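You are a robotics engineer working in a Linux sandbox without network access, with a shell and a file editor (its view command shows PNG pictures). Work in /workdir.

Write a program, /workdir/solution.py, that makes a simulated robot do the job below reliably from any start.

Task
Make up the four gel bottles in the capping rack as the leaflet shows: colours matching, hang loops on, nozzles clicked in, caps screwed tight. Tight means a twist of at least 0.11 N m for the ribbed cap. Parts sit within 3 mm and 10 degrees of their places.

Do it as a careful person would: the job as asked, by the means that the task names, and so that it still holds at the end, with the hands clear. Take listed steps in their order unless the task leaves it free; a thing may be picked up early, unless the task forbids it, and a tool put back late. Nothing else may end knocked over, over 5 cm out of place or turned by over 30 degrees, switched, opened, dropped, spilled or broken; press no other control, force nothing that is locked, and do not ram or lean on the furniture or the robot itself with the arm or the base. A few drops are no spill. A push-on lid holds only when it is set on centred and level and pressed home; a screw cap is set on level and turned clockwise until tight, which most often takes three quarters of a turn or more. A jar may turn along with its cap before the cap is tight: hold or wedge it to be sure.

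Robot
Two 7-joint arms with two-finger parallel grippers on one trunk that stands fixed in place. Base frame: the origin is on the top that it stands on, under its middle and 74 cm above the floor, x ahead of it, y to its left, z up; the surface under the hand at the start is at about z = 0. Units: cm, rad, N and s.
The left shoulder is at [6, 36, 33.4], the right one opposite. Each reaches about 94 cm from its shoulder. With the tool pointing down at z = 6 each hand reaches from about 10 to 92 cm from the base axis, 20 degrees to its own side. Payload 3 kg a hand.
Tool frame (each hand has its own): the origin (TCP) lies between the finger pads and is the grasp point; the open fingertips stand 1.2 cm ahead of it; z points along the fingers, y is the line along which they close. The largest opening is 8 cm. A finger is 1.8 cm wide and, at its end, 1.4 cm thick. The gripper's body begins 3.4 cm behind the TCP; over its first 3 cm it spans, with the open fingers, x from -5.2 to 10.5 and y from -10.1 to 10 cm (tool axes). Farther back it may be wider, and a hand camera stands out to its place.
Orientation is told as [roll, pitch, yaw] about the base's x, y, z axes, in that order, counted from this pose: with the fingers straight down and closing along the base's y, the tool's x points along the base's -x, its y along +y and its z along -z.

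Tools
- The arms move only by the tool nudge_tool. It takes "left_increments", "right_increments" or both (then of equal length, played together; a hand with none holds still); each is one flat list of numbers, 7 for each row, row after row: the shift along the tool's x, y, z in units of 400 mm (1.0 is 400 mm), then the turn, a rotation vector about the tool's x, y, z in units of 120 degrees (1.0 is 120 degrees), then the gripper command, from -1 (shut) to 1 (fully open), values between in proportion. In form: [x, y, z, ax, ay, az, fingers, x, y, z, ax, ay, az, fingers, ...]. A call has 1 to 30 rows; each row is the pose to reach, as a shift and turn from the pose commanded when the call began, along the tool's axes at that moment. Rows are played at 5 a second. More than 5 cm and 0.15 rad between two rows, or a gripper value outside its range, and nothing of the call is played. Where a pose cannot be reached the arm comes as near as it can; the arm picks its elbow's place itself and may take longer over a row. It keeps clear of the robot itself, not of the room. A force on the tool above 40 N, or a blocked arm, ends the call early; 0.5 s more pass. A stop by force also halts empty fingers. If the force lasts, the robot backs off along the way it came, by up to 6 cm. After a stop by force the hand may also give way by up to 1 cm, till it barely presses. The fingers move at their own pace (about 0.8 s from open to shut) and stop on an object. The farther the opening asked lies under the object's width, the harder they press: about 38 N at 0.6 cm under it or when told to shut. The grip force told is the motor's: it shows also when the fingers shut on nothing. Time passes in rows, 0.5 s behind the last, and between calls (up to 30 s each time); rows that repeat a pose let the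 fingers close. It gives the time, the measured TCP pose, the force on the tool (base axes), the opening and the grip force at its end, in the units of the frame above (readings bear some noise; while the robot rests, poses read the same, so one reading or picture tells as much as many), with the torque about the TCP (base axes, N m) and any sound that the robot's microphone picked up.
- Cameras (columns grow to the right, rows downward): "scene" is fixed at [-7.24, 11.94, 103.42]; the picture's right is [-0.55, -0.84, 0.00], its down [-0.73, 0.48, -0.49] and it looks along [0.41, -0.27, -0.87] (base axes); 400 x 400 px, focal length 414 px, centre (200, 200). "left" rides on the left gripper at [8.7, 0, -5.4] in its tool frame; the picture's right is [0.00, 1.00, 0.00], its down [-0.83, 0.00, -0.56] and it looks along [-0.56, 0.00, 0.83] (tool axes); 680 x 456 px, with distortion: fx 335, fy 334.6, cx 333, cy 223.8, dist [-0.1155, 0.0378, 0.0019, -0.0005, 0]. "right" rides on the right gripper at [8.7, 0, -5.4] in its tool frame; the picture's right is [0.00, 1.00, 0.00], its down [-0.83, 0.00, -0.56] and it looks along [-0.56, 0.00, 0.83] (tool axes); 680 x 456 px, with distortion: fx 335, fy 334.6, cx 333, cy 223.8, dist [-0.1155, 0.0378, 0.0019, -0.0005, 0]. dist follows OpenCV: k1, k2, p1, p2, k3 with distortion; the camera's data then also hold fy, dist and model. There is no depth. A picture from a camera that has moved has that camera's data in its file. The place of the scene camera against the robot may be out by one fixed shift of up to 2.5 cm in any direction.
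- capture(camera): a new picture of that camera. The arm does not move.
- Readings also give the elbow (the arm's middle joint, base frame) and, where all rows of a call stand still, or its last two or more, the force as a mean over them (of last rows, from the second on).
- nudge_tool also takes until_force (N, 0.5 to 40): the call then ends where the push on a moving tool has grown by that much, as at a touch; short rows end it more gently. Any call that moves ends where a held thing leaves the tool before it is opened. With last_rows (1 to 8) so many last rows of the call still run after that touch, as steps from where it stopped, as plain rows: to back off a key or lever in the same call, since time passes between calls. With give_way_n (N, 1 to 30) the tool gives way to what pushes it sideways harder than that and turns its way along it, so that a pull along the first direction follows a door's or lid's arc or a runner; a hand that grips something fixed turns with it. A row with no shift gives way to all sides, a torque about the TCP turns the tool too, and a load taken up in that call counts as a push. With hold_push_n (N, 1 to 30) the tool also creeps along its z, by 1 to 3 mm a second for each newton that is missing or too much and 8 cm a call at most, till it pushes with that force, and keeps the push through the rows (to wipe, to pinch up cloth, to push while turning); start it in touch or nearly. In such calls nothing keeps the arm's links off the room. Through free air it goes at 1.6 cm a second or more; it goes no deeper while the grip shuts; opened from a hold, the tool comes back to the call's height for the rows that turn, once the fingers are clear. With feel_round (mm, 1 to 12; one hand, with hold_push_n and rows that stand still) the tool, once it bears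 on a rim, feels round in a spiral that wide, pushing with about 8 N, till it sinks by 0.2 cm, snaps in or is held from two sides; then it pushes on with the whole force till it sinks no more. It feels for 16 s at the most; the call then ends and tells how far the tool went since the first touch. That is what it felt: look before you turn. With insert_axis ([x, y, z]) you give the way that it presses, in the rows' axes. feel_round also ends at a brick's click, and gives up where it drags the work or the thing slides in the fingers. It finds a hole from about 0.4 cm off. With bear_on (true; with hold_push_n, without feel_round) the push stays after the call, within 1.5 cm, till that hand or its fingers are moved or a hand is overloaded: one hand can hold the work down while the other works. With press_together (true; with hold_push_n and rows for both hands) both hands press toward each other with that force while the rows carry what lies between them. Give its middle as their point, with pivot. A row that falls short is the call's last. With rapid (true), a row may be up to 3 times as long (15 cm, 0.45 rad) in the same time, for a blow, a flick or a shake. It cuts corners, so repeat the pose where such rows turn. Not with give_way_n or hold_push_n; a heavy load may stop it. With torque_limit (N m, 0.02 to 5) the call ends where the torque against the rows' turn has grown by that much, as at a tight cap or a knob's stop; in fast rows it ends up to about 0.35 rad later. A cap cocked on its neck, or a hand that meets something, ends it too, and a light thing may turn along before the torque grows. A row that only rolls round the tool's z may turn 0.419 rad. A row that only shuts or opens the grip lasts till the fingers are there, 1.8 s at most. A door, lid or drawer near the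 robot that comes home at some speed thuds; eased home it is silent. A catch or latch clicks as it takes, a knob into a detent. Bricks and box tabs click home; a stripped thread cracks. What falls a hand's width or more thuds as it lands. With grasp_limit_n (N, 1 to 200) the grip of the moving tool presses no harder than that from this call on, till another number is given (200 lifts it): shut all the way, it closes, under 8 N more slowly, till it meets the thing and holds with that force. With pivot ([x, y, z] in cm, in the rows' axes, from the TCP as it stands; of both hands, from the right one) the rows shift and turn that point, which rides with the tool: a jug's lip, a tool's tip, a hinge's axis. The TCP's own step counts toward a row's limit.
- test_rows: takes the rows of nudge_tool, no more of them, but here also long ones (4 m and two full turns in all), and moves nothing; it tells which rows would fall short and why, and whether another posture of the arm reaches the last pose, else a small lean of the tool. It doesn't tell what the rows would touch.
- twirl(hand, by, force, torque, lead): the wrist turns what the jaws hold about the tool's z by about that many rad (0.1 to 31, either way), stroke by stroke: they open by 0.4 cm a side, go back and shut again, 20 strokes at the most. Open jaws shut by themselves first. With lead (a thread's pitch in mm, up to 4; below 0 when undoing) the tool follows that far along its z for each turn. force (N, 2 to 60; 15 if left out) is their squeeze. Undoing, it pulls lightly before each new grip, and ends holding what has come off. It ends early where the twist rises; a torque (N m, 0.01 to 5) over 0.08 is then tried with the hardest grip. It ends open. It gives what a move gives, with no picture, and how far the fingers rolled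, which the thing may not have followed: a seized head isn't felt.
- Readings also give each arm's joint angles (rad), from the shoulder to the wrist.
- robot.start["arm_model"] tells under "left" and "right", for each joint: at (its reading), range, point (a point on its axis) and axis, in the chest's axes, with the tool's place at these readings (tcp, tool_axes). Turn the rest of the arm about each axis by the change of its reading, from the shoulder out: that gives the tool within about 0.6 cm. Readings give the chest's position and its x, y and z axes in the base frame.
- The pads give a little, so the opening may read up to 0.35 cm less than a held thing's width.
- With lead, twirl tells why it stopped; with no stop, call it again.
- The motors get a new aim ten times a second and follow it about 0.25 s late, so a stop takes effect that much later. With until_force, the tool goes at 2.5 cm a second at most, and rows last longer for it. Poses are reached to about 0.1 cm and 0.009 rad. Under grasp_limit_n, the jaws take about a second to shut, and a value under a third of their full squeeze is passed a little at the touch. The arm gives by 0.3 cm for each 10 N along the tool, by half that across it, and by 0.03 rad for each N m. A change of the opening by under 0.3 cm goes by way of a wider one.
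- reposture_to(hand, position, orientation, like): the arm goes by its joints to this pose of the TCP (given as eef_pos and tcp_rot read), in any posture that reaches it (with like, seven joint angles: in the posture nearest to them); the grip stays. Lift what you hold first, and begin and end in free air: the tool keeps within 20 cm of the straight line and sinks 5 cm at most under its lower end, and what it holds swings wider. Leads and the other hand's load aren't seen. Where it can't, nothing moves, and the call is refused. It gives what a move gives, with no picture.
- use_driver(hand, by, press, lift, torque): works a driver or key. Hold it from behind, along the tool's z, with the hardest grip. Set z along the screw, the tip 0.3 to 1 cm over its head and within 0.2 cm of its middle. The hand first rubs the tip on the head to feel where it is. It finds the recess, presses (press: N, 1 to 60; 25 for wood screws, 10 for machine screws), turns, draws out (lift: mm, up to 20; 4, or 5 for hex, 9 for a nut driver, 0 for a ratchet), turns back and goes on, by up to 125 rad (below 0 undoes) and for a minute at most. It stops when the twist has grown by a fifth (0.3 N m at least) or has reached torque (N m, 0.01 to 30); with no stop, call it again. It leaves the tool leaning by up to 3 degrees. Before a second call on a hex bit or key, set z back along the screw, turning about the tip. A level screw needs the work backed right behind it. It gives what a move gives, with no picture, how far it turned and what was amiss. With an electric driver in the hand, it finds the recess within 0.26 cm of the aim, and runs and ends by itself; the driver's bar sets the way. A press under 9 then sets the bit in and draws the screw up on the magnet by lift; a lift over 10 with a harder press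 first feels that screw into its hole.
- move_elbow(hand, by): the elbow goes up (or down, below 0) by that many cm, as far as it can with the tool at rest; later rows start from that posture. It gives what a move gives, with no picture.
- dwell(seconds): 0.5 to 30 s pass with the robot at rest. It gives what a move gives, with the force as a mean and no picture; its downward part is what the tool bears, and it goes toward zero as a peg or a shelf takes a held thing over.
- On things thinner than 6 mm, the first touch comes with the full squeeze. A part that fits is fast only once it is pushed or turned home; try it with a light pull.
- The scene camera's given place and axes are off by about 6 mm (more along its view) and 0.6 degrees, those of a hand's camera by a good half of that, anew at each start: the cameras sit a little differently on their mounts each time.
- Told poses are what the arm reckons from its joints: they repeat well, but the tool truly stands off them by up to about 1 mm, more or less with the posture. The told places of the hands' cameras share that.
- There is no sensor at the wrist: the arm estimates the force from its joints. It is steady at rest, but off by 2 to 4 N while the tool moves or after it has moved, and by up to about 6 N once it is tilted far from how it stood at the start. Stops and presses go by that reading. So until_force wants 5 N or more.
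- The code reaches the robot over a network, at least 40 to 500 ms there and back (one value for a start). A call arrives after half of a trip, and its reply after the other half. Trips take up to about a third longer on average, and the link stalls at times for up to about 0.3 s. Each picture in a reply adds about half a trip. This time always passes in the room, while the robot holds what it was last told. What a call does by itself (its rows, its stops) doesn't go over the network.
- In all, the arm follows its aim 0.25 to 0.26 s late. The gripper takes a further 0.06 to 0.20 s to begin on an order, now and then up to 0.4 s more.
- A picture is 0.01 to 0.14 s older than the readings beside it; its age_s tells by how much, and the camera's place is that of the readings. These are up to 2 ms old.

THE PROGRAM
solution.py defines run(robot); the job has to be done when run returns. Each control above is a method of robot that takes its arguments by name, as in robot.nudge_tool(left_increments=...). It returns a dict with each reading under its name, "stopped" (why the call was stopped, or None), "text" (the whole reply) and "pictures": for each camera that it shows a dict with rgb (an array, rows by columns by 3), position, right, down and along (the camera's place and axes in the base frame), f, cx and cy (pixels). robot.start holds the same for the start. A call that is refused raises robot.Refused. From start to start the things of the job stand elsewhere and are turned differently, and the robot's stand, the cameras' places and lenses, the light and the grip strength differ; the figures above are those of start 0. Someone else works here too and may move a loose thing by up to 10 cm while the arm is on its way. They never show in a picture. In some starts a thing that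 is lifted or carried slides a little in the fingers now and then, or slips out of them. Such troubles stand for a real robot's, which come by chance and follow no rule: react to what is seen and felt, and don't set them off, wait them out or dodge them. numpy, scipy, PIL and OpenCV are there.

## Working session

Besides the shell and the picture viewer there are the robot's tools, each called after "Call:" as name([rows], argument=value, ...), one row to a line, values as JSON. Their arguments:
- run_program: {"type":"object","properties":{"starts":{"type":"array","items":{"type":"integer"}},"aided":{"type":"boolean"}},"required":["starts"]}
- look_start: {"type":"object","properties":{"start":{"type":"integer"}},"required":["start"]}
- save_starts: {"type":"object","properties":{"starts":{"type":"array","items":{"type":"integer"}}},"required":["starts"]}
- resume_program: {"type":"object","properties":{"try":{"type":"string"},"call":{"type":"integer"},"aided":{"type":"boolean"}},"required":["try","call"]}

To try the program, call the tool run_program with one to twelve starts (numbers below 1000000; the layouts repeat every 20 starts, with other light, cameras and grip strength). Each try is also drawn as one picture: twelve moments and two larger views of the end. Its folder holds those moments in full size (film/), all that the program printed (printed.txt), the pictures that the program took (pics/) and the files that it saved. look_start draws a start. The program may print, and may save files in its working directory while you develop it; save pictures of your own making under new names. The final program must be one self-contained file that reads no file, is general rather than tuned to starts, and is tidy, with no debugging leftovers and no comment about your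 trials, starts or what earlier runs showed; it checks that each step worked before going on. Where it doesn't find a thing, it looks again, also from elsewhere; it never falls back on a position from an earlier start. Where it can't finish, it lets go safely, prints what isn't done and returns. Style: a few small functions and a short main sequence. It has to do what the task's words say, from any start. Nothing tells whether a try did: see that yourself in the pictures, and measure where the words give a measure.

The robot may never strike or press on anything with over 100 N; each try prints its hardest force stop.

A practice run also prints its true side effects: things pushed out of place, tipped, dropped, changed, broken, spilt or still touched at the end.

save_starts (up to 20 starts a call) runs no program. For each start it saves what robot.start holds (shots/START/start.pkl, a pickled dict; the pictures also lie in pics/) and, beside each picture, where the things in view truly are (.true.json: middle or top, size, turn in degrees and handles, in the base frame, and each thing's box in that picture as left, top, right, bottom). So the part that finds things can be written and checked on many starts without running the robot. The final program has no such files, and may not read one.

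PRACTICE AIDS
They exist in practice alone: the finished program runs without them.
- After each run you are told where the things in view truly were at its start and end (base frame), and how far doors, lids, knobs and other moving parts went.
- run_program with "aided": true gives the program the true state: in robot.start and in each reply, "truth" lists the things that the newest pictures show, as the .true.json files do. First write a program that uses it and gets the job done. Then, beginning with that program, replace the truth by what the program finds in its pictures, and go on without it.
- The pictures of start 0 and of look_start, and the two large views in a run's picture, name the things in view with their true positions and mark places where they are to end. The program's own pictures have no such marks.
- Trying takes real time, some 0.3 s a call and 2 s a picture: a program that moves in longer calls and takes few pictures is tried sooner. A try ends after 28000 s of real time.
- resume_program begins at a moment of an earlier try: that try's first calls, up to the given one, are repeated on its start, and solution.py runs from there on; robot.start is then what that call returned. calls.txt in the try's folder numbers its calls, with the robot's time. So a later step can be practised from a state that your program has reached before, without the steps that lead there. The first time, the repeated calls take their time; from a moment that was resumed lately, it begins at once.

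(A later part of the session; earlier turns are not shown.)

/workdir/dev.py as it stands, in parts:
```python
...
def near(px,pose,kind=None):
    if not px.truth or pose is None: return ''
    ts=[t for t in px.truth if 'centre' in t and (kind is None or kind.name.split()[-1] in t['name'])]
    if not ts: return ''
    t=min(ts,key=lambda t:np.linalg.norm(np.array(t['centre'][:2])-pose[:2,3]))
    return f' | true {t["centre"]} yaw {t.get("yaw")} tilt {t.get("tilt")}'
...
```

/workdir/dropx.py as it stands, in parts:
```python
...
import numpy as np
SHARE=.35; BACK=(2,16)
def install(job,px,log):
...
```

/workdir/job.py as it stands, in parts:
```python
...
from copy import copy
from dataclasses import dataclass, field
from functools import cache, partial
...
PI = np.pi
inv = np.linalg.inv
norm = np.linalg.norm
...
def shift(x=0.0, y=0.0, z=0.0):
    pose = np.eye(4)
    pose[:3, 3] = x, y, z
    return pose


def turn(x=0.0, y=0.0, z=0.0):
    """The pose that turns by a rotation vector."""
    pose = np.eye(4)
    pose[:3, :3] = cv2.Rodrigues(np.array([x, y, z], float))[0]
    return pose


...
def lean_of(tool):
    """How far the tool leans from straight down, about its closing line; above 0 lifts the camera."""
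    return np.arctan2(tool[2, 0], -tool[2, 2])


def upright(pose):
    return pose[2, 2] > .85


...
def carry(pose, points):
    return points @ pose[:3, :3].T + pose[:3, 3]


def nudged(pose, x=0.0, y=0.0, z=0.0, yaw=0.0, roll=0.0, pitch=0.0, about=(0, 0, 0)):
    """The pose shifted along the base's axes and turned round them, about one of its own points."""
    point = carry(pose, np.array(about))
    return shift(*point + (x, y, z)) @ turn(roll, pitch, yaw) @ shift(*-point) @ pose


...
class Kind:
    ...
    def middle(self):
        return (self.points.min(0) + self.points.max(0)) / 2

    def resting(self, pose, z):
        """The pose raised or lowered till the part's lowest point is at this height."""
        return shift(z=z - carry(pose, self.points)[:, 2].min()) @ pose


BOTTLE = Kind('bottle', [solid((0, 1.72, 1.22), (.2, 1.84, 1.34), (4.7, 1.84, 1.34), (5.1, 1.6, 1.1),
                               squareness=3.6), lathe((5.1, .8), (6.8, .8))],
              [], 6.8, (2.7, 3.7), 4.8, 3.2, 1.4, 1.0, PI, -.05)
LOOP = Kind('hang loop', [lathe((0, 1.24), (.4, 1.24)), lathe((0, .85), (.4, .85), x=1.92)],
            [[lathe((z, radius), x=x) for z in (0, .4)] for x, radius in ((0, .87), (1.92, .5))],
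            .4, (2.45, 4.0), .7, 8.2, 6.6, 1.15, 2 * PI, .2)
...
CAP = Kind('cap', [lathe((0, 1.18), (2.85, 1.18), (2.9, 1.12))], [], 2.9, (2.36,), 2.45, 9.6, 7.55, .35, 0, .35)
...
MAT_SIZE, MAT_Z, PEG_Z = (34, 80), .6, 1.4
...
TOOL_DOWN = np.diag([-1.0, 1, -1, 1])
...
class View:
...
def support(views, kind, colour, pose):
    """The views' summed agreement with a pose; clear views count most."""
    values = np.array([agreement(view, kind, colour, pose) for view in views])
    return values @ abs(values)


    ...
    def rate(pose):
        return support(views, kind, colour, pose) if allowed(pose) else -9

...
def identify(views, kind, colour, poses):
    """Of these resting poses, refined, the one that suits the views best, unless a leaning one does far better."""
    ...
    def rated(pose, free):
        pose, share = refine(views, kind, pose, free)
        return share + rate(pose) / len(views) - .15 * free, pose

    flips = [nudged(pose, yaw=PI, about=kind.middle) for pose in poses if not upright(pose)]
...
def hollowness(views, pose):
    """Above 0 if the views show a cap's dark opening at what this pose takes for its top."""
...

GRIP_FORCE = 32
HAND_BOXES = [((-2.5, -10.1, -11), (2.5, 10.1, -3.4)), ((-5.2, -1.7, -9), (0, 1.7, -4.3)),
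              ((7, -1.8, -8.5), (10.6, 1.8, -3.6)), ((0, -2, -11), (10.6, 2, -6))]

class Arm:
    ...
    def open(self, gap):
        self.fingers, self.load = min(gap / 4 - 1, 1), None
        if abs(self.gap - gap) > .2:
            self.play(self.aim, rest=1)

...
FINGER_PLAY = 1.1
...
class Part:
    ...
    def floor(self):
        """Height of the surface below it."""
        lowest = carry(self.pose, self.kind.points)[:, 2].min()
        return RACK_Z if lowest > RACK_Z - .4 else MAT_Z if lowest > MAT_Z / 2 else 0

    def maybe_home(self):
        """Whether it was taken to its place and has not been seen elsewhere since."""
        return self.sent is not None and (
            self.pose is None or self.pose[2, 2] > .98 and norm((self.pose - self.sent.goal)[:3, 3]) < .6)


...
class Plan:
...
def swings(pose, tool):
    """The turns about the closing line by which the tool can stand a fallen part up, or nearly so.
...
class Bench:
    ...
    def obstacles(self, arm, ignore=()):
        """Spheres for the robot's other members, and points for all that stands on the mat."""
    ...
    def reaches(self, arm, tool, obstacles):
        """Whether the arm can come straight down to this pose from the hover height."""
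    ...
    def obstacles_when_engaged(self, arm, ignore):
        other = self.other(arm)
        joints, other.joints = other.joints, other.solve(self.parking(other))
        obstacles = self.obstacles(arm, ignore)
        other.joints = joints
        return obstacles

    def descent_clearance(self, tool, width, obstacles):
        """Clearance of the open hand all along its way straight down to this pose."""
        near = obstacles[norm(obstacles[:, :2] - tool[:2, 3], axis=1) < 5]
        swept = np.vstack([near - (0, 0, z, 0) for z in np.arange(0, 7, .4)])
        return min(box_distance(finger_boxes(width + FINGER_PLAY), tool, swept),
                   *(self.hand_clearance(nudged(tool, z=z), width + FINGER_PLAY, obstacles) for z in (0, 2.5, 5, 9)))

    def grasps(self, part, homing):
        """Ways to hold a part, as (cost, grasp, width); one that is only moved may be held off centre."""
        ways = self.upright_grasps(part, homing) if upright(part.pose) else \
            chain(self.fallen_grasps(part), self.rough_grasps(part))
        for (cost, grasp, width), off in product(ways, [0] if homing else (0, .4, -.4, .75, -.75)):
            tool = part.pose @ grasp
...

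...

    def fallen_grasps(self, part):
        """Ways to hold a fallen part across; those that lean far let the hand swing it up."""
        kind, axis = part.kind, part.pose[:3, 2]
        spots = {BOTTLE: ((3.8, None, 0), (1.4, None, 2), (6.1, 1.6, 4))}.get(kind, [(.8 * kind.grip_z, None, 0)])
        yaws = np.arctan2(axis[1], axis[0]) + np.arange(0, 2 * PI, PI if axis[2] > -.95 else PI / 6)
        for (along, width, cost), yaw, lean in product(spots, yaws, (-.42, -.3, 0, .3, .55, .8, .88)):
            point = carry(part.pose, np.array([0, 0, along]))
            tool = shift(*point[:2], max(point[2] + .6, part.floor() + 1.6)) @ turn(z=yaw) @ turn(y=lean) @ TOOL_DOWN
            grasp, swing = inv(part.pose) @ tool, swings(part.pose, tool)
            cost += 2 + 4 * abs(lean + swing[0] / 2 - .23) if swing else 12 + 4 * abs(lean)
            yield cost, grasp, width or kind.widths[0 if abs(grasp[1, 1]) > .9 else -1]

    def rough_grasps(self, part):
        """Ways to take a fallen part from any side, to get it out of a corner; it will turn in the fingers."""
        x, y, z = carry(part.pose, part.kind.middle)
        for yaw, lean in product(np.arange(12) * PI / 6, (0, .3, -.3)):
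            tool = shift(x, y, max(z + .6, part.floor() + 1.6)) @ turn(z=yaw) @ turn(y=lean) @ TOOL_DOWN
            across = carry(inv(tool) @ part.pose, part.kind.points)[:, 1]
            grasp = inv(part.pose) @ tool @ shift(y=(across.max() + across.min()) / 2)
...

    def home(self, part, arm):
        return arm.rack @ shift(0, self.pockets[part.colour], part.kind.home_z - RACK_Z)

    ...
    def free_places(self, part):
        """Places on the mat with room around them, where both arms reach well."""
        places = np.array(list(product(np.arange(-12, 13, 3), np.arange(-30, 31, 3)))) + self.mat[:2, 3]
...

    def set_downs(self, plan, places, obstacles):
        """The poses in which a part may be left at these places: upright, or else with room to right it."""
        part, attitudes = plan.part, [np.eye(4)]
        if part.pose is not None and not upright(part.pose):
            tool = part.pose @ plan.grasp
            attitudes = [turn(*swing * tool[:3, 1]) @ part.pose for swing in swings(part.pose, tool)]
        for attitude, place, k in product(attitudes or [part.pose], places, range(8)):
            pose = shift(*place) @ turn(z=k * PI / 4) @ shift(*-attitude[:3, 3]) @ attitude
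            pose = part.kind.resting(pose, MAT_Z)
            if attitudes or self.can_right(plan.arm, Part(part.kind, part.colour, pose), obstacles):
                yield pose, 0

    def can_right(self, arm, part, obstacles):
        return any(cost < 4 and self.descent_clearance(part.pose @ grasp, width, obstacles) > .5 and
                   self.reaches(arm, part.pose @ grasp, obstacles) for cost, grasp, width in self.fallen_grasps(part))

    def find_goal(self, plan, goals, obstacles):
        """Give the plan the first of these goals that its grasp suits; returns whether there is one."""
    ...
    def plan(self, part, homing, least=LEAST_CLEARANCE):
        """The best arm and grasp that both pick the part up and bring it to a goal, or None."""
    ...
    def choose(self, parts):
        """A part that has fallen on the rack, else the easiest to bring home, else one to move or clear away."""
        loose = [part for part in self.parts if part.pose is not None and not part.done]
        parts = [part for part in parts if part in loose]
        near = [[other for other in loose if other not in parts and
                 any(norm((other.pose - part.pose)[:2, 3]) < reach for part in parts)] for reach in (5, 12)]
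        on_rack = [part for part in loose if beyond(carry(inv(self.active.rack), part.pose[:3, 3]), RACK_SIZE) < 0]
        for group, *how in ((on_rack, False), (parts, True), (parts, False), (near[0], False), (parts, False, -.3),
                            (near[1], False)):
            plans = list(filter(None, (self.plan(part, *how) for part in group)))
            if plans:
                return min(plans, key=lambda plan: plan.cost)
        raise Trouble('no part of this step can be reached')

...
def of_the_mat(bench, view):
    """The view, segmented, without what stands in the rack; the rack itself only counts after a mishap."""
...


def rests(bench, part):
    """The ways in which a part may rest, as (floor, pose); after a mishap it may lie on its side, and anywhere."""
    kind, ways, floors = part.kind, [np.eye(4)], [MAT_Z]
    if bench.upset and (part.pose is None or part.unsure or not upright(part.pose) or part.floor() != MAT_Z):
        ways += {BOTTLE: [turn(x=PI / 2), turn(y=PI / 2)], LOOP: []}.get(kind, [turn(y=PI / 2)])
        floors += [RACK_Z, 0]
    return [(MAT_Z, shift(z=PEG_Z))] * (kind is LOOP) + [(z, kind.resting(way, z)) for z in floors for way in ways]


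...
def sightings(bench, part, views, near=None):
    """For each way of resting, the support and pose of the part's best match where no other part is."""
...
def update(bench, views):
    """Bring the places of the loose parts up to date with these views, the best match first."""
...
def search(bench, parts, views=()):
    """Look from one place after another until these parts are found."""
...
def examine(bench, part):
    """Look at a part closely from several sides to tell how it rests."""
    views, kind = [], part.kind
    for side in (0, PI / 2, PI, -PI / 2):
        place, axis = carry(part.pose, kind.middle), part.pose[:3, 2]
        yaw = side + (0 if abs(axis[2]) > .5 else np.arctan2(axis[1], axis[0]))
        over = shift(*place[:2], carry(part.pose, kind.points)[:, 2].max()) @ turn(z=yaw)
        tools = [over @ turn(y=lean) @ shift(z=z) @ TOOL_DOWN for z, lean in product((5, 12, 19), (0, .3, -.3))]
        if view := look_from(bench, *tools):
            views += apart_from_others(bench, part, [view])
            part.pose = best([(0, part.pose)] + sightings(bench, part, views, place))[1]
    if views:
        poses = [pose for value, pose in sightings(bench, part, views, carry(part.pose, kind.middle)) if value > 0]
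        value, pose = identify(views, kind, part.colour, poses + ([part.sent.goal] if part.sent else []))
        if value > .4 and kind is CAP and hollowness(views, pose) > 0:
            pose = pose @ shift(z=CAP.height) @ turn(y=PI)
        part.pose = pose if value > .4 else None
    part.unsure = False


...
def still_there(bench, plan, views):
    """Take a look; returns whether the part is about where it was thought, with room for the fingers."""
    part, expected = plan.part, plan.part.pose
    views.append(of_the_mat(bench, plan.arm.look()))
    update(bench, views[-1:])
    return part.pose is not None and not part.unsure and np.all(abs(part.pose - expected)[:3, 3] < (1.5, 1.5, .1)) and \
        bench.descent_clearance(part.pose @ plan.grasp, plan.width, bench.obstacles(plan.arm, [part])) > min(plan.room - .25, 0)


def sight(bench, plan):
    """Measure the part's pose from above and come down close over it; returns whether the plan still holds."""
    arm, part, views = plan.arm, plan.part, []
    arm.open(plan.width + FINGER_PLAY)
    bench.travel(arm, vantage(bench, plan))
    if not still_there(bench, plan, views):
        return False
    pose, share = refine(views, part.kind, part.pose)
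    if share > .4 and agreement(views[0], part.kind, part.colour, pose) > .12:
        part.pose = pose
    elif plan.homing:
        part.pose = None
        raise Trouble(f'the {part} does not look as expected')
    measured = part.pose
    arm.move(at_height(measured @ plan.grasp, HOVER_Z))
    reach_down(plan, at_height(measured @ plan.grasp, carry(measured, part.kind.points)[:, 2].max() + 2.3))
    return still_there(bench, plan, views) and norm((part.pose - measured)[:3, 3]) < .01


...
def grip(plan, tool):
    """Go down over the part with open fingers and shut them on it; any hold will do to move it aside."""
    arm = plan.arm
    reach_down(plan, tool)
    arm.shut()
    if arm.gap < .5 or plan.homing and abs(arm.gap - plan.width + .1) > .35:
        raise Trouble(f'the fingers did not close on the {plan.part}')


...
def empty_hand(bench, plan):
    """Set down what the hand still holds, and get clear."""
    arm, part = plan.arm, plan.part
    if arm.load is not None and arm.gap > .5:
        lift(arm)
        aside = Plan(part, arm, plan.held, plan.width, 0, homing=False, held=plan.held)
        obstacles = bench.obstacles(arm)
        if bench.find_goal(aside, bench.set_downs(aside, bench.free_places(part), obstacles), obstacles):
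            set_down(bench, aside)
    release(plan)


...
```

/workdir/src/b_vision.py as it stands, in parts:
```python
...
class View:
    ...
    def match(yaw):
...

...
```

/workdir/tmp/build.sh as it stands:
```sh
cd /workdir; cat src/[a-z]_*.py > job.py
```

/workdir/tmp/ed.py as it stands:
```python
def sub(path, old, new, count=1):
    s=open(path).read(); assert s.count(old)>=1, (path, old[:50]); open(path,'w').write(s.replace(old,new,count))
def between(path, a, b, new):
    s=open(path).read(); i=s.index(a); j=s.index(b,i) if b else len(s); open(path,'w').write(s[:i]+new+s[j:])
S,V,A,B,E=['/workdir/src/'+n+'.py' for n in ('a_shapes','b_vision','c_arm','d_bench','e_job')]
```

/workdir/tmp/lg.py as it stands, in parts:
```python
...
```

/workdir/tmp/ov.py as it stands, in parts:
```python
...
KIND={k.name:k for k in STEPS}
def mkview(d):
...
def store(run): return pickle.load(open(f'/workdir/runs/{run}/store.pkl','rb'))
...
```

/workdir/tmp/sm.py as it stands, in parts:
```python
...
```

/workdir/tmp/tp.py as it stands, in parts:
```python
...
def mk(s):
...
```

```bash
cd /workdir; python3 tmp/sm.py 035_start63 'DROP.*yellow loop' 34 | cut -c1-135; echo; python3 tmp/sm.py 035_start68 'DROP.*purple' 14 | cut -c1-135; python3 tmp/lg.py 035_start68 "did not get down" 5 0 0;  python3 tmp/lg.py 035_start68 "did not get down" 2 0 1
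```

```text
297 DROP #297 yellow loop 7 -> ([1.9, -3.3, 3.4], 0)
301 update: green loop [32.9 3.4 0.6] yaw 159.1 zz 1 | [32.3, 3.4, 3.4] yaw 160.0 tilt 0
317 update: yellow loop [34.9 1.8 1.4] yaw -55.0 zz 1 | [35.7, 1.2, 1.7] yaw 100.0 tilt 90
329 examine: green loop [32.9 3.2 3.2] yaw 160.2 zz 1 axis [0. 0. 1.] | [32.3, 3.4, 3.4] yaw 160.0 tilt 0
340 examine: yellow loop [34.8 0.3 0.6] yaw 89.9 zz 1 axis [0. 0. 1.] | [35.7, 1.2, 1.7] yaw 100.0 tilt 90
340 choose: green loop right cost 14.6 lean -17 homing False
364 examine: green loop [45.1 0.5 0.6] yaw 90.4 zz 1 axis [0. 0. 1.] | [45.1, 1.3, 0.8] yaw 90.0 tilt 0
364 choose: green loop right cost 1.0 lean 0 homing True tilt 0.5
382 try_home: green loop True short 0.0 at [30.3 13.3 6.6] yaw 2.0 zz 1 | [31.1, 13.4, 6.9] yaw 1.0 tilt 3
385 seen_at_home: green loop True | [31.1, 13.4, 6.8] yaw 1.0 tilt 0
386 choose: yellow loop right cost 15.4 lean 9 homing False
409 examine: yellow loop None
419 update: yellow loop [42.9 -3.5 1.4] yaw 75.1 zz 1 | [43.1, -2.6, 1.7] yaw 55.0 tilt 90
429 examine: yellow loop [42.5 -2.8 2.3] yaw 46.5 zz 0.5 axis [0.8 -0.1 0.5] | [43.1, -2.6, 1.7] yaw 55.0 tilt 90
429 choose: yellow loop right cost 7.2 lean -17 homing False
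435 update: yellow loop [42.5 -3.0 1.4] yaw 41.0 zz 1 | [43.1, -2.6, 1.7] yaw 55.0 tilt 90
435 sight: yellow loop False
445 examine: yellow loop None
455 update: yellow loop [42.9 -3.5 1.4] yaw 72.0 zz 1 | [43.1, -2.6, 1.7] yaw 55.0 tilt 90
465 examine: yellow loop [42.6 -2.7 2.2] yaw 35.1 zz 0.5 axis [0.8 -0.1 0.5] | [43.1, -2.6, 1.7] yaw 55.0 tilt 90
465 choose: yellow loop right cost 7.2 lean -17 homing False
471 update: yellow loop [42.5 -3. 1.4] yaw 41.0 zz 1 | [43.1, -2.6, 1.7] yaw 55.0 tilt 90
471 sight: yellow loop False
481 examine: yellow loop [42.5 -2.8 2.3] yaw 47.3 zz 0.5 axis [0.8 -0.1 0.5] | [43.1, -2.6, 1.7] yaw 55.0 tilt 90
481 choose: yellow loop right cost 7.2 lean -17 homing False
487 update: yellow loop [42.5 -3.0 1.4] yaw 41.0 zz 1 | [43.1, -2.6, 1.7] yaw 55.0 tilt 90
487 sight: yellow loop False
497 examine: yellow loop [42.5 -2.7 2.4] yaw 42.6 zz 0.5 axis [0.8 -0.1 0.5] | [43.1, -2.6, 1.7] yaw 55.0 tilt 90
497 choose: yellow loop right cost 7.2 lean -17 homing False
503 update: yellow loop [42.4 -3.0 1.4] yaw 41.0 zz 1 | [43.1, -2.6, 1.7] yaw 55.0 tilt 90
503 sight: yellow loop False
513 examine: yellow loop None
523 update: yellow loop [43.0 -3.5 1.4] yaw 75.1 zz 1 | [43.1, -2.6, 1.7] yaw 55.0 tilt 90
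533 examine: yellow loop None

300 DROP #300 purple bottle 5 -> ([8.6, 3.9, 1.9], 90)
303 update: purple bottle [36.8 -12.7 0.6] yaw 90.0 zz 1 | [39.0, -12.6, 1.9] yaw -92.0 tilt 90
312 examine: purple bottle [35.6 -12.4 1.9] yaw 87.4 zz 0 axis [1. -0.0 0.] | [39.0, -12.6, 1.9] yaw -92.0 tilt 90
312 choose: purple bottle right cost 14.1 lean 50 homing False
319 !purple bottle: the fingers did not get down to the purple bottle
330 examine: purple bottle [35.6 -12.4 1.9] yaw 87.5 zz 0 axis [1. -0.0 0.] | [39.0, -12.6, 1.9] yaw -92.0 tilt 90
330 choose: purple bottle right cost 15.9 lean 46 homing False
337 !purple bottle: the fingers did not get down to the purple bottle
348 examine: purple bottle [35.6 -12.4 1.9] yaw 87.5 zz 0 axis [1. -0.0 0.] | [38.9, -12.6, 1.9] yaw -92.0 tilt 90
348 choose: purple bottle right cost 17.0 lean -24 homing False
354 !purple bottle: the fingers did not get down to the purple bottle
365 examine: purple bottle [35.6 -12.4 1.9] yaw 87.4 zz 0 axis [1. -0.0 0.] | [38.9, -12.6, 1.9] yaw -92.0 tilt 90
365 choose: purple bottle left cost 17.6 lean -0 homing False
373 !purple bottle: the fingers did not get down to the purple bottle
refine : bottle [ 35.75 -12.48 1.94] yaw 87.6 zz 0.000 share 0.80 | [39.0 -12.6 1.9] yaw -92.0 tilt 90
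#316 r [39.56 -12.63 12.02] r[0.00 0.88 -0.04] F[0.0 2.5 2.7] gap 4.79 lag [0.02 0.02 0.02]
#317 r [39.65 -12.62 5.67] r[0.02 0.88 -0.03] F[0.9 1.8 6.7] gap 4.79 lag [0.11 0.03 0.09]
sight : purple bottle True
#319 r [39.66 -12.6 4.23] r[0.02 0.87 -0.04] F[0.4 2.5 4.8] gap 4.79 STOP5
!purple bottle: the fingers did not get down to the purple bottle
sight : purple bottle True
#337 r [41.88 -12.76 3.29] r[0.00 0.80 -0.04] F[-1.8 2.2 2.9] gap 2.7 STOP7
!purple bottle: the fingers did not get down to the purple bottle
```

```bash
cd /workdir; cat > tmp/sl2.py <<'E'
import re,glob,numpy as np
n=0;runs=0
for f in sorted(glob.glob('/workdir/runs/0[23]*/log.txt')):
    if int(f.split('/')[-2][:3])<24: continue
    L=open(f).read().split('\n'); runs+=1
    calls=[(i,l) for i,l in enumerate(L) if re.match(r'\s+#\d+ t',l)]
    for k,(i,l) in enumerate(calls):
        if 'held thing left' in l:
            pos=lambda l:np.array(eval(re.search(r'\[[^\]]*\]',l)[0]))
            j=max(m for m in range(k) if 'grasp_limit' in calls[m][1])
            t=lambda l:float(re.search(r' t([\d.]+)',l)[1])
            who=re.search(r'(green|yellow|pink|purple) (hang loop|bottle|nozzle|cap)',L[i+1]+L[i+2])
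            land=next((x for x in L[i:i+400] if who and x.startswith('examine') and who[0] in x and 'true' in x),'')
            print(f.split('/')[-2][1:].replace('start',''),who and who[2][-6:],'call',k-j,f'dt {t(calls[k-1][1])-t(calls[j][1]):.1f}-{t(l)-t(calls[j][1]):.1f}',pos(calls[j][1])[:2].round(),'->',pos(l)[:2].round(),'land',land.split('true')[-1].replace('yaw','')[:40]); n+=1
print(n,runs)
E
python3 tmp/sl2.py
```

```text
24_18 nozzle call 2 dt 1.9-6.1 [36. 24.] -> [29.  2.] land 
24_4 cap call 2 dt 1.7-2.9 [42.  3.] -> [42.  3.] land 
24_8 bottle call 1 dt 0.0-2.3 [48. -6.] -> [48. -6.] land 
24_8 nozzle call 1 dt 0.0-2.3 [26. 22.] -> [26. 22.] land 
24_8 nozzle call 2 dt 2.0-6.2 [34. 27.] -> [32. 10.] land 
24_8 None call 5 dt 7.3-13.6 [42.  2.] -> [42.  2.] land 
26_16 bottle call 2 dt 1.8-6.1 [42. -0.] -> [36. 15.] land  [38.8, 12.5, 4.0]  -19.0 tilt 0
27_11 cap call 2 dt 2.0-5.9 [ 42. -24.] -> [ 30. -16.] land  [36.2, -22.9, 1.8]  -154.0 tilt 89
27_18 bottle call 1 dt 0.0-2.3 [43. 20.] -> [44. 20.] land  [43.6, 20.1, 4.0]  -102.0 tilt 0
27_8 bottle call 2 dt 1.9-3.0 [48. -6.] -> [48. -6.] land  [47.9, -5.6, 4.0]  -72.0 tilt 0
30_12 bottle call 1 dt 0.0-2.0 [17. 11.] -> [17. 11.] land  [16.9, 10.5, 4.0]  68.0 tilt 0
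31_10 None call 2 dt 1.8-3.0 [22. -5.] -> [22. -5.] land 
31_10 nozzle call 2 dt 1.9-7.8 [41.  4.] -> [43.  4.] land 
32_45 bottle call 2 dt 1.7-4.6 [32. 26.] -> [ 31. -15.] land  [34.8, -3.0, 4.2]  93.0 tilt 30
32_45 bottle call 2 dt 1.7-4.7 [42. -1.] -> [ 33. -14.] land  [38.5, -7.1, 4.0]  34.0 tilt 0
32_45 bottle call 1 dt 0.0-2.2 [39. -7.] -> [39. -7.] land  [36.5, -4.0, 1.9]  30.0 tilt 90
32_56 bottle call 2 dt 1.6-2.4 [30. 15.] -> [30. 15.] land  [32.3, 19.1, 1.9]  -32.0 tilt 90
32_56 nozzle call 2 dt 1.6-4.6 [21. 16.] -> [26. 11.] land  [23.2, 13.8, 1.6]  107.0 tilt 0
32_57 bottle call 1 dt 0.0-1.9 [19. -2.] -> [19. -2.] land  [14.5, -1.7, 1.8]  138.0 tilt 90
33_45 nozzle call 1 dt 0.0-2.8 [23. 23.] -> [23. 22.] land  [22.7, 22.4, 1.6]  -167.0 tilt 0
33_45 nozzle call 2 dt 1.7-5.6 [ 49. -26.] -> [30. -3.] land  [34.9, -6.1, 1.6]  12.0 tilt 0
33_47 bottle call 2 dt 1.8-4.2 [19.  9.] -> [30.  0.] land  [21.0, 3.3, 1.9]  81.0 tilt 90
35_63 bottle call 1 dt 0.0-2.1 [48. 24.] -> [48. 24.] land  [48.3, 23.5, 4.0]  -140.0 tilt 0
35_63 g loop call 2 dt 1.7-2.5 [ 30. -24.] -> [ 30. -24.] land  [34.6, -24.3, 1.6]  172.0 tilt 155
35_65 cap call 2 dt 2.0-3.2 [37. 11.] -> [37. 11.] land  [36.9, 10.8, 2.1]  44.0 tilt 0
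35_68 bottle call 2 dt 1.6-2.6 [28. -0.] -> [28. -0.] land  [30.4, 3.3, 4.8]  -90.0 tilt 0
35_71 bottle call 1 dt 0.0-2.0 [43.  1.] -> [43.  2.] land  [43.3, 1.1, 4.0]  -133.0 tilt 0
35_71 g loop call 1 dt 0.0-2.0 [ 25. -18.] -> [ 25. -18.] land  [25.3, -19.3, 0.8]  -74.0 tilt 180
35_71 cap call 1 dt 0.0-2.5 [ 42. -25.] -> [ 42. -24.] land  [41.8, -24.5, 2.1]  -46.0 tilt 0
29 58
```

```bash
cd /workdir; python3 tmp/sm.py 035_start68 'DROP.*pink' 60 | cut -c1-125 | grep -v "seen_at\|try_home" | head -42; grep -n "green bottle" runs/035_start68/log.txt | tail -3 | cut -c1-150
```

```text
88 DROP #88 pink bottle 10 -> ([-2.6, 9.8, 6.6], 0)
91 update: pink bottle [28.0 -0.1 0.6] yaw 86.0 zz 1 | [27.9, -0.1, 6.6] yaw -92.0 tilt 0
101 examine: pink bottle [27.9 -0.0 3.2] yaw 89.2 zz 1 axis [0. 0. 1.] | [27.9, -0.1, 6.6] yaw -92.0 tilt 0
101 choose: pink bottle left cost 2.6 lean 9 homing False
110 !pink bottle: stopped (left hand): the held thing left the tool; the comman
113 update: pink bottle [28.3 -0.4 0.6] yaw 90.0 zz 1 | [28.4, -0.5, 6.6] yaw -93.0 tilt 0
121 examine: pink bottle [30.4 -2.6 4.6] yaw 179.2 zz -0.0 axis [0.0 1. -0.] | [30.4, 3.3, 4.8] yaw -90.0 tilt 0
121 choose: pink bottle left cost 14.7 lean 17 homing False
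124 update: purple bottle None
127 update: purple bottle [11.3 0.9 1.3] yaw 119.0 zz 0 | [12.7, 1.8, 1.3] yaw 121.0 tilt 90
144 examine: pink bottle None
148 update: pink bottle [21.9 -0.7 0.6] yaw 31.0 zz 1 | [20.3, -0.8, 1.9] yaw -69.0 tilt 90
158 examine: pink bottle [23.6 0.5 1.9] yaw -68.7 zz 0 axis [-0.9 -0.3 0.] | [20.3, -0.8, 1.9] yaw -69.0 tilt 90
168 examine: purple bottle [15.7 3.6 1.3] yaw -58.4 zz 0 axis [-0.8 -0.5 0.] | [12.7, 1.8, 1.3] yaw 121.0 tilt 90
168 choose: yellow bottle left cost 3.5 lean 0 homing True
184 choose: pink bottle left cost 18.2 lean 17 homing False
205 examine: pink bottle [42.2 2.4 1.9] yaw 20.8 zz 0 axis [0.3 -0.9 0.] | [43.5, -0.7, 1.9] yaw 21.0 tilt 90
205 choose: pink bottle left cost 12.0 lean -24 homing False
227 examine: pink bottle [42.3 2.6 0.6] yaw 23.2 zz 1 axis [0. 0. 1.] | [42.3, 2.6, 4.0] yaw -159.0 tilt 0
227 choose: pink bottle left cost 3.5 lean 0 homing True
243 choose: purple bottle left cost 19.2 lean 46 homing False
263 examine: purple bottle [42.1 2.4 1.9] yaw 121.6 zz 0 axis [0.8 0.5 0.] | [45.1, 4.2, 1.9] yaw -58.0 tilt 90
263 choose: purple bottle left cost 7.6 lean -0 homing False
285 examine: purple bottle [42.3 2.4 0.6] yaw 35.2 zz 1 axis [0. 0. 1.] | [42.3, 2.4, 4.0] yaw 32.0 tilt 0
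285 choose: purple bottle left cost 0.0 lean 0 homing True
300 DROP #300 purple bottle 5 -> ([8.6, 3.9, 1.9], 90)
303 update: purple bottle [36.8 -12.7 0.6] yaw 90.0 zz 1 | [39.0, -12.6, 1.9] yaw -92.0 tilt 90
312 examine: purple bottle [35.6 -12.4 1.9] yaw 87.4 zz 0 axis [1. -0.0 0.] | [39.0, -12.6, 1.9] yaw -92.0 tilt 90
312 choose: purple bottle right cost 14.1 lean 50 homing False
319 !purple bottle: the fingers did not get down to the purple bottle
330 examine: purple bottle [35.6 -12.4 1.9] yaw 87.5 zz 0 axis [1. -0.0 0.] | [39.0, -12.6, 1.9] yaw -92.0 tilt 90
330 choose: purple bottle right cost 15.9 lean 46 homing False
337 !purple bottle: the fingers did not get down to the purple bottle
348 examine: purple bottle [35.6 -12.4 1.9] yaw 87.5 zz 0 axis [1. -0.0 0.] | [38.9, -12.6, 1.9] yaw -92.0 tilt 90
348 choose: purple bottle right cost 17.0 lean -24 homing False
354 !purple bottle: the fingers did not get down to the purple bottle
365 examine: purple bottle [35.6 -12.4 1.9] yaw 87.4 zz 0 axis [1. -0.0 0.] | [38.9, -12.6, 1.9] yaw -92.0 tilt 90
365 choose: purple bottle left cost 17.6 lean -0 homing False
373 !purple bottle: the fingers did not get down to the purple bottle
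383 examine: purple bottle [35.5 -12.3 1.9] yaw 87.3 zz 0 axis [1. -0.0 0.] | [38.9, -12.6, 1.9] yaw -92.0 tilt 90
383 choose: purple bottle right cost 20.2 lean 50 homing False
390 !purple bottle: the fingers did not get down to the purple bottle
103:sight (0.3s): green bottle True
119:try_home (0.0s): green bottle True short -0.02 at [30.52  3.31  1.44] yaw 90.0 zz 1.000 | true [30.4, 3.4, 4.8] yaw -89.0 tilt 1
125:seen_at_home (0.0s): green bottle True | true [30.4, 3.4, 4.8] yaw -89.0 tilt 0
```

```bash
cd /workdir/tmp; cat > ed6.py <<'EOF'
from ed import *
between(B,"    def fallen_grasps(","    def home(self",'''    def fallen_grasps(self, part):
        """Ways to hold a fallen part across; those that lean far let the hand swing it up."""
        kind, axis = part.kind, part.pose[:3, 2]
        body, neck = BOTTLE.solids
        spots = {BOTTLE: [(body, 3.8, 0), (body, 1.4, 2), (neck, 6.1, 4)],
                 LOOP: [(kind.points, .2, 0)]}.get(kind, [(kind.points, .8 * kind.grip_z, 0)])
        yaws = np.arctan2(axis[1], axis[0]) + np.arange(0, 2 * PI, PI if axis[2] > -.95 else PI / 6)
        for (points, along, cost), yaw, lean in product(spots, yaws, (-.42, -.3, 0, .3, .55, .8, .88)):
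            grasp, width = part.straddle(points, along, yaw, lean)
            swing = swings(part.pose, part.pose @ grasp)
            yield cost + (2 + 4 * abs(lean + swing[0] / 2 - .23) if swing else 12 + 4 * abs(lean)), grasp, width

    def rough_grasps(self, part):
        """Ways to take a fallen part from any side, to get it out of a corner; it will turn in the fingers."""
        for yaw, lean in product(np.arange(12) * PI / 6, (0, .3, -.3)):
            yield 24 + 4 * abs(lean), *part.straddle(part.kind.points, part.kind.middle[2], yaw, lean)

''')
sub(B,'''    def maybe_home(self):''','''    def straddle(self, points, along, yaw, lean):
        """The grasp with a finger on each side of these points of it, so far along its axis, and its width."""
        x, y, z = carry(self.pose, np.r_[self.kind.middle[:2], along])
        tool = shift(x, y, max(z + .6, self.floor() + 1.6)) @ turn(z=yaw) @ turn(y=lean) @ TOOL_DOWN
        across = carry(inv(tool) @ self.pose, points)[:, 1]
        grasp = inv(self.pose) @ tool @ shift(y=(across.max() + across.min()) / 2)
        return grasp, min(np.ptp(across), 8 - FINGER_PLAY)

    def maybe_home(self):''')
sub(E,"LOOP: []}.get(kind, [turn(y=PI / 2)])","LOOP: [turn(y=.2) @ turn(x=PI / 2)]}.get(\n            kind, [turn(y=PI / 2)])")
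sub(V,'''        return share + rate(pose) / len(views) - .15 * free, pose
''','''        return share + rate(pose) / len(views) - .15 * free if rate(pose) > .05 else -9, pose
''')
sub(E,'''        if value > .4 and kind is CAP and hollowness(views, pose) > 0:
            pose = pose @ shift(z=CAP.height) @ turn(y=PI)
        part.pose = pose if value > .4 else None''','''        part.pose = pose if value > .2 else None
        if value > .2 and kind is CAP and hollowness(views, pose) > 0:
            part.pose = pose @ shift(z=CAP.height) @ turn(y=PI)''')
between(E,"    update(bench, views[-1:])\n","def sight(",'''    update(bench, views[-1:])
    if part.pose is None:
        return False
    moved = abs(carry(part.pose, part.kind.middle) - carry(expected, part.kind.middle))
    if not upright(expected) and moved.max() < 1.5:    # one view tells less of a fallen part than examine did
        part.pose, part.unsure = expected, False
    room = bench.descent_clearance(part.pose @ plan.grasp, plan.width, bench.obstacles(plan.arm, [part]))
    return not part.unsure and moved.max() < 1.5 and room > min(plan.room - .25, 0)


''')
EOF
python3 ed6.py; sh build.sh; cat > e4.py <<'E'
from ov import *
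import job
class Bn: pass
def redo(run,ns):
  for name,n,d in store(run):
    if name=='examine' and n in ns and d['views']:
        k=KIND[d['kind']]; b=Bn(); b.mat=d['mat']; a=Bn(); a.rack=nudged(d['mat'],-5.5,0,2.6); b.arms=[a]; b.upset=True; b.parts=[]; b.room_distance=lambda p:1
        T=d['views'][-1]['truth']; part=Part(k,d['colour'],d['pose']); part.unsure=True
        for t in T:
            if t['name'].startswith('open') and abs(t['centre'][2]-4.8)<.1: b.parts.append(Part(BOTTLE,'x',shift(*t['centre'][:2],1.4)@turn(z=PI/2),True))
        views=[of_the_mat(b,mkview(v)) for v in d['views']]; near=np.mean([v.tool[:3,3] for v in views],0)
        poses=[p for v,p in sightings(b,part,views,near) if v>0]
        v,p=identify(views,k,d['colour'],poses)
        print(run,n,d['colour'],k.name,round(v,2),p is not None and (carry(p,k.middle),p[:3,2],round(support(views,k,d['colour'],p),2)),[(t['centre'],t['tilt']) for t in T if k.name.split()[-1] in t['name'] and norm((t['centre']-near)[:2])<5])
if __name__=='__main__':
  redo('035_start63',(340,409,429,445)); redo('035_start68',(121,144))
  redo('035_start74',range(165,260))
E
python3 e4.py
```

```text
035_start63 340 yellow hang loop 1.2 (array([35.69,  1.19,  1.69]), array([0.98, 0.18, 0.  ]), np.float64(2.28)) [([32.3, 3.4, 3.4], 0), ([35.7, 1.2, 1.7], 90)]
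035_start63 409 yellow hang loop 1.63 (array([43.1 , -2.58,  1.69]), array([ 0.82, -0.57,  0.  ]), np.float64(3.33)) [([43.1, -2.6, 1.7], 90)]
035_start63 429 yellow hang loop 1.69 (array([43.09, -2.61,  1.69]), array([ 0.82, -0.57,  0.  ]), np.float64(3.34)) [([43.1, -2.6, 1.7], 90)]
035_start63 445 yellow hang loop 1.62 (array([43.09, -2.6 ,  1.69]), array([ 0.82, -0.58,  0.  ]), np.float64(3.31)) [([43.1, -2.6, 1.7], 90)]
035_start68 121 pink bottle -9 (array([30.54,  0.77,  4.54]), array([0.1 , 0.99, 0.  ]), np.float64(0.0)) [([30.4, 3.3, 4.8], 0)]
035_start68 144 pink bottle -9 False [([42.3, -6.5, 4.0], 0)]
035_start74 210 green hang loop 1.22 (array([35.65, 10.45,  2.13]), array([-0.18,  0.98,  0.08]), np.float64(2.76)) [([35.7, 10.5, 2.1], 85)]
035_start74 255 green hang loop 1.18 (array([35.66, 10.45,  2.26]), array([-0.18,  0.98,  0.09]), np.float64(2.76)) [([35.7, 10.5, 2.1], 85)]
```

```bash
cd /workdir/tmp; cat > p3.py <<'E'
from tp import *
b=mk(14)
for p in b.parts[:4]+b.parts[5:8]: p.pose=b.home(p,b.arms[0])@turn(z=PI/2*(p.kind is BOTTLE)); p.done=True
p=b.parts[4]
edge=turn(y=.2)@turn(x=PI/2)
def at(x,y,R): 
    q=LOOP.resting(R,.6); m=carry(q,LOOP.middle); return shift(x-m[0],y-m[1])@q
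for name,pose in [('open',at(43,-2.6,turn(z=1)@edge)),('perp',at(35.7,10.5,turn(z=-2.93)@turn(y=-.4)@edge)),('par',at(34.4,3,turn(z=PI/2)@edge)),('lean',at(34.6,3,turn(y=.5)@turn(z=PI/2)@edge)),('flat',at(35.1,3,turn(z=PI/2))),('flatx',at(35.9,3,turn(z=0))),('flat-x',at(35.9,3,turn(z=PI))),('under',at(25.7,3,turn(z=PI/2)))]:
    p.pose=pose; t=time.time()
    try:
        pl=b.choose([p]); T=pl.part.pose@pl.grasp; print(name,pl.part,pl.arm.side,pl.homing,f'cost {pl.cost:.1f} w {pl.width:.1f} room {pl.room:.2f} lean {lean_of(T):.2f}',T[:3,3],T[:3,1],'goal zz',pl.goal[2,2].round(2),round(time.time()-t,1))
    except Trouble as e: print(name,e,time.time()-t)
E
python3 p3.py
```

```text
open green hang loop left False cost 11.8 w 4.0 room 0.64 lean -0.42 [43.62900378 -3.00849645  2.2880097 ] [-5.40302306e-01 -8.41470985e-01 -1.23079293e-17] goal zz 0.95 3.6
perp green hang loop left False cost 26.6 w 1.2 room 0.71 lean -0.30 [35.7        10.50081607  2.59197378] [-1.20556815e-16 -1.00000000e+00  3.05072445e-17] goal zz 0.0 1.3
par green hang loop left False cost 12.7 w 4.0 room -0.23 lean 0.88 [34.8         2.99611428  2.2880097 ] [ 1.23259516e-32  1.00000000e+00 -4.37564856e-17] goal zz 0.95 4.9
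lean no part of this step can be reached 7.977677822113037
flat green hang loop left False cost 14.9 w 4.0 room 0.38 lean 0.15 [35.5         3.          1.94618817] [0. 1. 0.] goal zz 1.0 6.4
flatx green hang loop left False cost 9.1 w 2.5 room 0.34 lean 0.15 [35.535       3.          1.94618817] [0. 1. 0.] goal zz 1.0 3.1
flat-x green hang loop right True cost 5.5 w 2.5 room 0.83 lean -0.30 [36.665       3.          1.99371591] [-1.2246468e-16 -1.0000000e+00  0.0000000e+00] goal zz 1.0 0.5
under green hang loop right False cost 17.8 w 4.0 room 0.36 lean 0.30 [25.3         3.          1.99371591] [-1.2246468e-16 -1.0000000e+00  0.0000000e+00] goal zz 1.0 5.6
```

```bash
cd /workdir/tmp; cat > p4.py <<'E'
exec(open('p3.py').read().split('for name,pose')[0])
p.pose=at(34.6,3,turn(y=.5)@turn(z=PI/2)@edge); print(p.pose, carry(p.pose,LOOP.points).min(0))
places=b.free_places(p); R=[]
for arm in b.arms:
    obs=b.obstacles_when_engaged(arm,[p])
    for cost,grasp,width in b.grasps(p,False):
        tool=p.pose@grasp; room=b.descent_clearance(tool,width,obs)
        if room>-.3:
            r=b.reaches(arm,tool,obs); pl=Plan(p,arm,grasp,width,cost,False)
            R.append((room,f'{arm.side} {cost:.1f} {tool[:3,3]} lean {lean_of(tool):.2f} room {room:.2f} {r} {swings(p.pose,tool)} {r and b.find_goal(pl,b.set_downs(pl,places,obs),obs)}'))
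print(len(R)); print('\n'.join(x[1] for x in sorted(R)[-6:]))
E
python3 p4.py
```

```text
[[-9.52471509e-02  4.69868947e-01  8.77582562e-01  3.44973476e+01]
 [ 9.80066578e-01  1.98669331e-01 -4.90673520e-17  2.25024907e+00]
 [-1.74348740e-01  8.60089338e-01 -4.79425539e-01  1.87996534e+00]
 [ 0.00000000e+00  0.00000000e+00  0.00000000e+00  1.00000000e+00]] [33.90286385  1.01025733  0.6       ]
34
right 20.7 [35.35        2.99611428  2.25070345] lean -0.30 room 0.39 True [] False
right 32.7 [35.35        2.99611428  2.25070345] lean -0.30 room 0.39 True [] False
left 20.7 [35.35        2.99611428  2.25070345] lean 0.30 room 0.39 True [] False
left 32.7 [35.35        2.99611428  2.25070345] lean 0.30 room 0.39 True [] False
right 20.7 [35.35        2.99611428  2.25070345] lean 0.30 room 0.39 True [] False
right 32.7 [35.35        2.99611428  2.25070345] lean 0.30 room 0.39 True [] False
```

```bash
cd /workdir/tmp; cat > ed7.py <<'EOF'
from ed import *
between(B,"        for attitude, place, k in product(attitudes or","    def can_right(",'''        poses = (shift(*place) @ turn(z=k * PI / 4) @ shift(*-attitude[:3, 3]) @ attitude
                 for attitude, place, k in product(attitudes or [part.pose], places, range(8)))
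        goals = [(part.kind.resting(pose, MAT_Z), 0) for pose in poses]
        if not attitudes:
            yield from (goal for goal in goals if self.can_right(plan.arm, replace(part, pose=goal[0]), obstacles))
        yield from goals

''')
sub(S,"import dataclass, field","import dataclass, field, replace")
sub(B,'''        for group, *how in ((on_rack, False), (parts, True), (parts, False), (near[0], False), (parts, False, -.3),
                            (near[1], False)):''','''        for group, *how in ((on_rack, False), (parts, True), (parts, False), (near[0], False), (parts, False, .05),
                            (near[1], False), (parts, False, -.3)):''')
sub(E,'''        if value > .2 and kind is CAP and hollowness(views, pose) > 0:
            part.pose = pose @ shift(z=CAP.height) @ turn(y=PI)''','''        if value > .2 and (kind is CAP and hollowness(views, pose) > 0 or kind is LOOP and pose[2, 2] < 0):
            part.pose = pose @ shift(z=kind.height) @ turn(x=PI)''')
sub(E,"    if arm.gap < .5 or plan.homing","    if arm.gap < LEAST_GAP or plan.homing")
sub(E,"arm.gap > .5:","arm.gap > LEAST_GAP:")
sub(A,"GRIP_FORCE = 32\n","GRIP_FORCE = 32\nLEAST_GAP = .15      # fingers that shut further than this hold nothing\n")
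EOF
python3 ed7.py; sh build.sh; sed -i "s/turn(y=.5)@turn(z=PI\/2)@edge))/turn(y=-.5)@turn(z=PI\/2)@edge))/" p3.py; python3 p3.py; cd ..; sed -i 's/SHARE=.35; BACK=(2,16)/SHARE=.3; BACK=(2,40)/' dropx.py
```

```text
open green hang loop left False cost 11.8 w 4.0 room 0.64 lean -0.42 [43.62900378 -3.00849645  2.2880097 ] [-5.40302306e-01 -8.41470985e-01 -1.23079293e-17] goal zz 0.95 3.6
perp green hang loop left False cost 26.6 w 1.2 room 0.71 lean -0.30 [35.7        10.50081607  2.59197378] [-1.20556815e-16 -1.00000000e+00  3.05072445e-17] goal zz 0.0 1.3
par green hang loop left False cost 14.7 w 4.0 room 0.07 lean -0.42 [35.15        2.99611428  2.2880097 ] [-1.22464680e-16 -1.00000000e+00  4.37564856e-17] goal zz 0.95 4.2
lean green hang loop left False cost 12.6 w 4.0 room 0.39 lean -0.30 [35.35        2.99611428  2.25070345] [-1.4877589e-16 -1.0000000e+00 -1.3544900e-17] goal zz 1.0 0.5
flat green hang loop left False cost 14.9 w 4.0 room 0.38 lean 0.15 [35.5         3.          1.94618817] [0. 1. 0.] goal zz 1.0 6.4
flatx green hang loop left False cost 9.1 w 2.5 room 0.34 lean 0.15 [35.535       3.          1.94618817] [0. 1. 0.] goal zz 1.0 3.1
flat-x green hang loop right True cost 5.5 w 2.5 room 0.83 lean -0.30 [36.665       3.          1.99371591] [-1.2246468e-16 -1.0000000e+00  0.0000000e+00] goal zz 1.0 0.5
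under green hang loop right False cost 17.8 w 4.0 room 0.36 lean 0.30 [25.3         3.          1.99371591] [-1.2246468e-16 -1.0000000e+00  0.0000000e+00] goal zz 1.0 5.6
```

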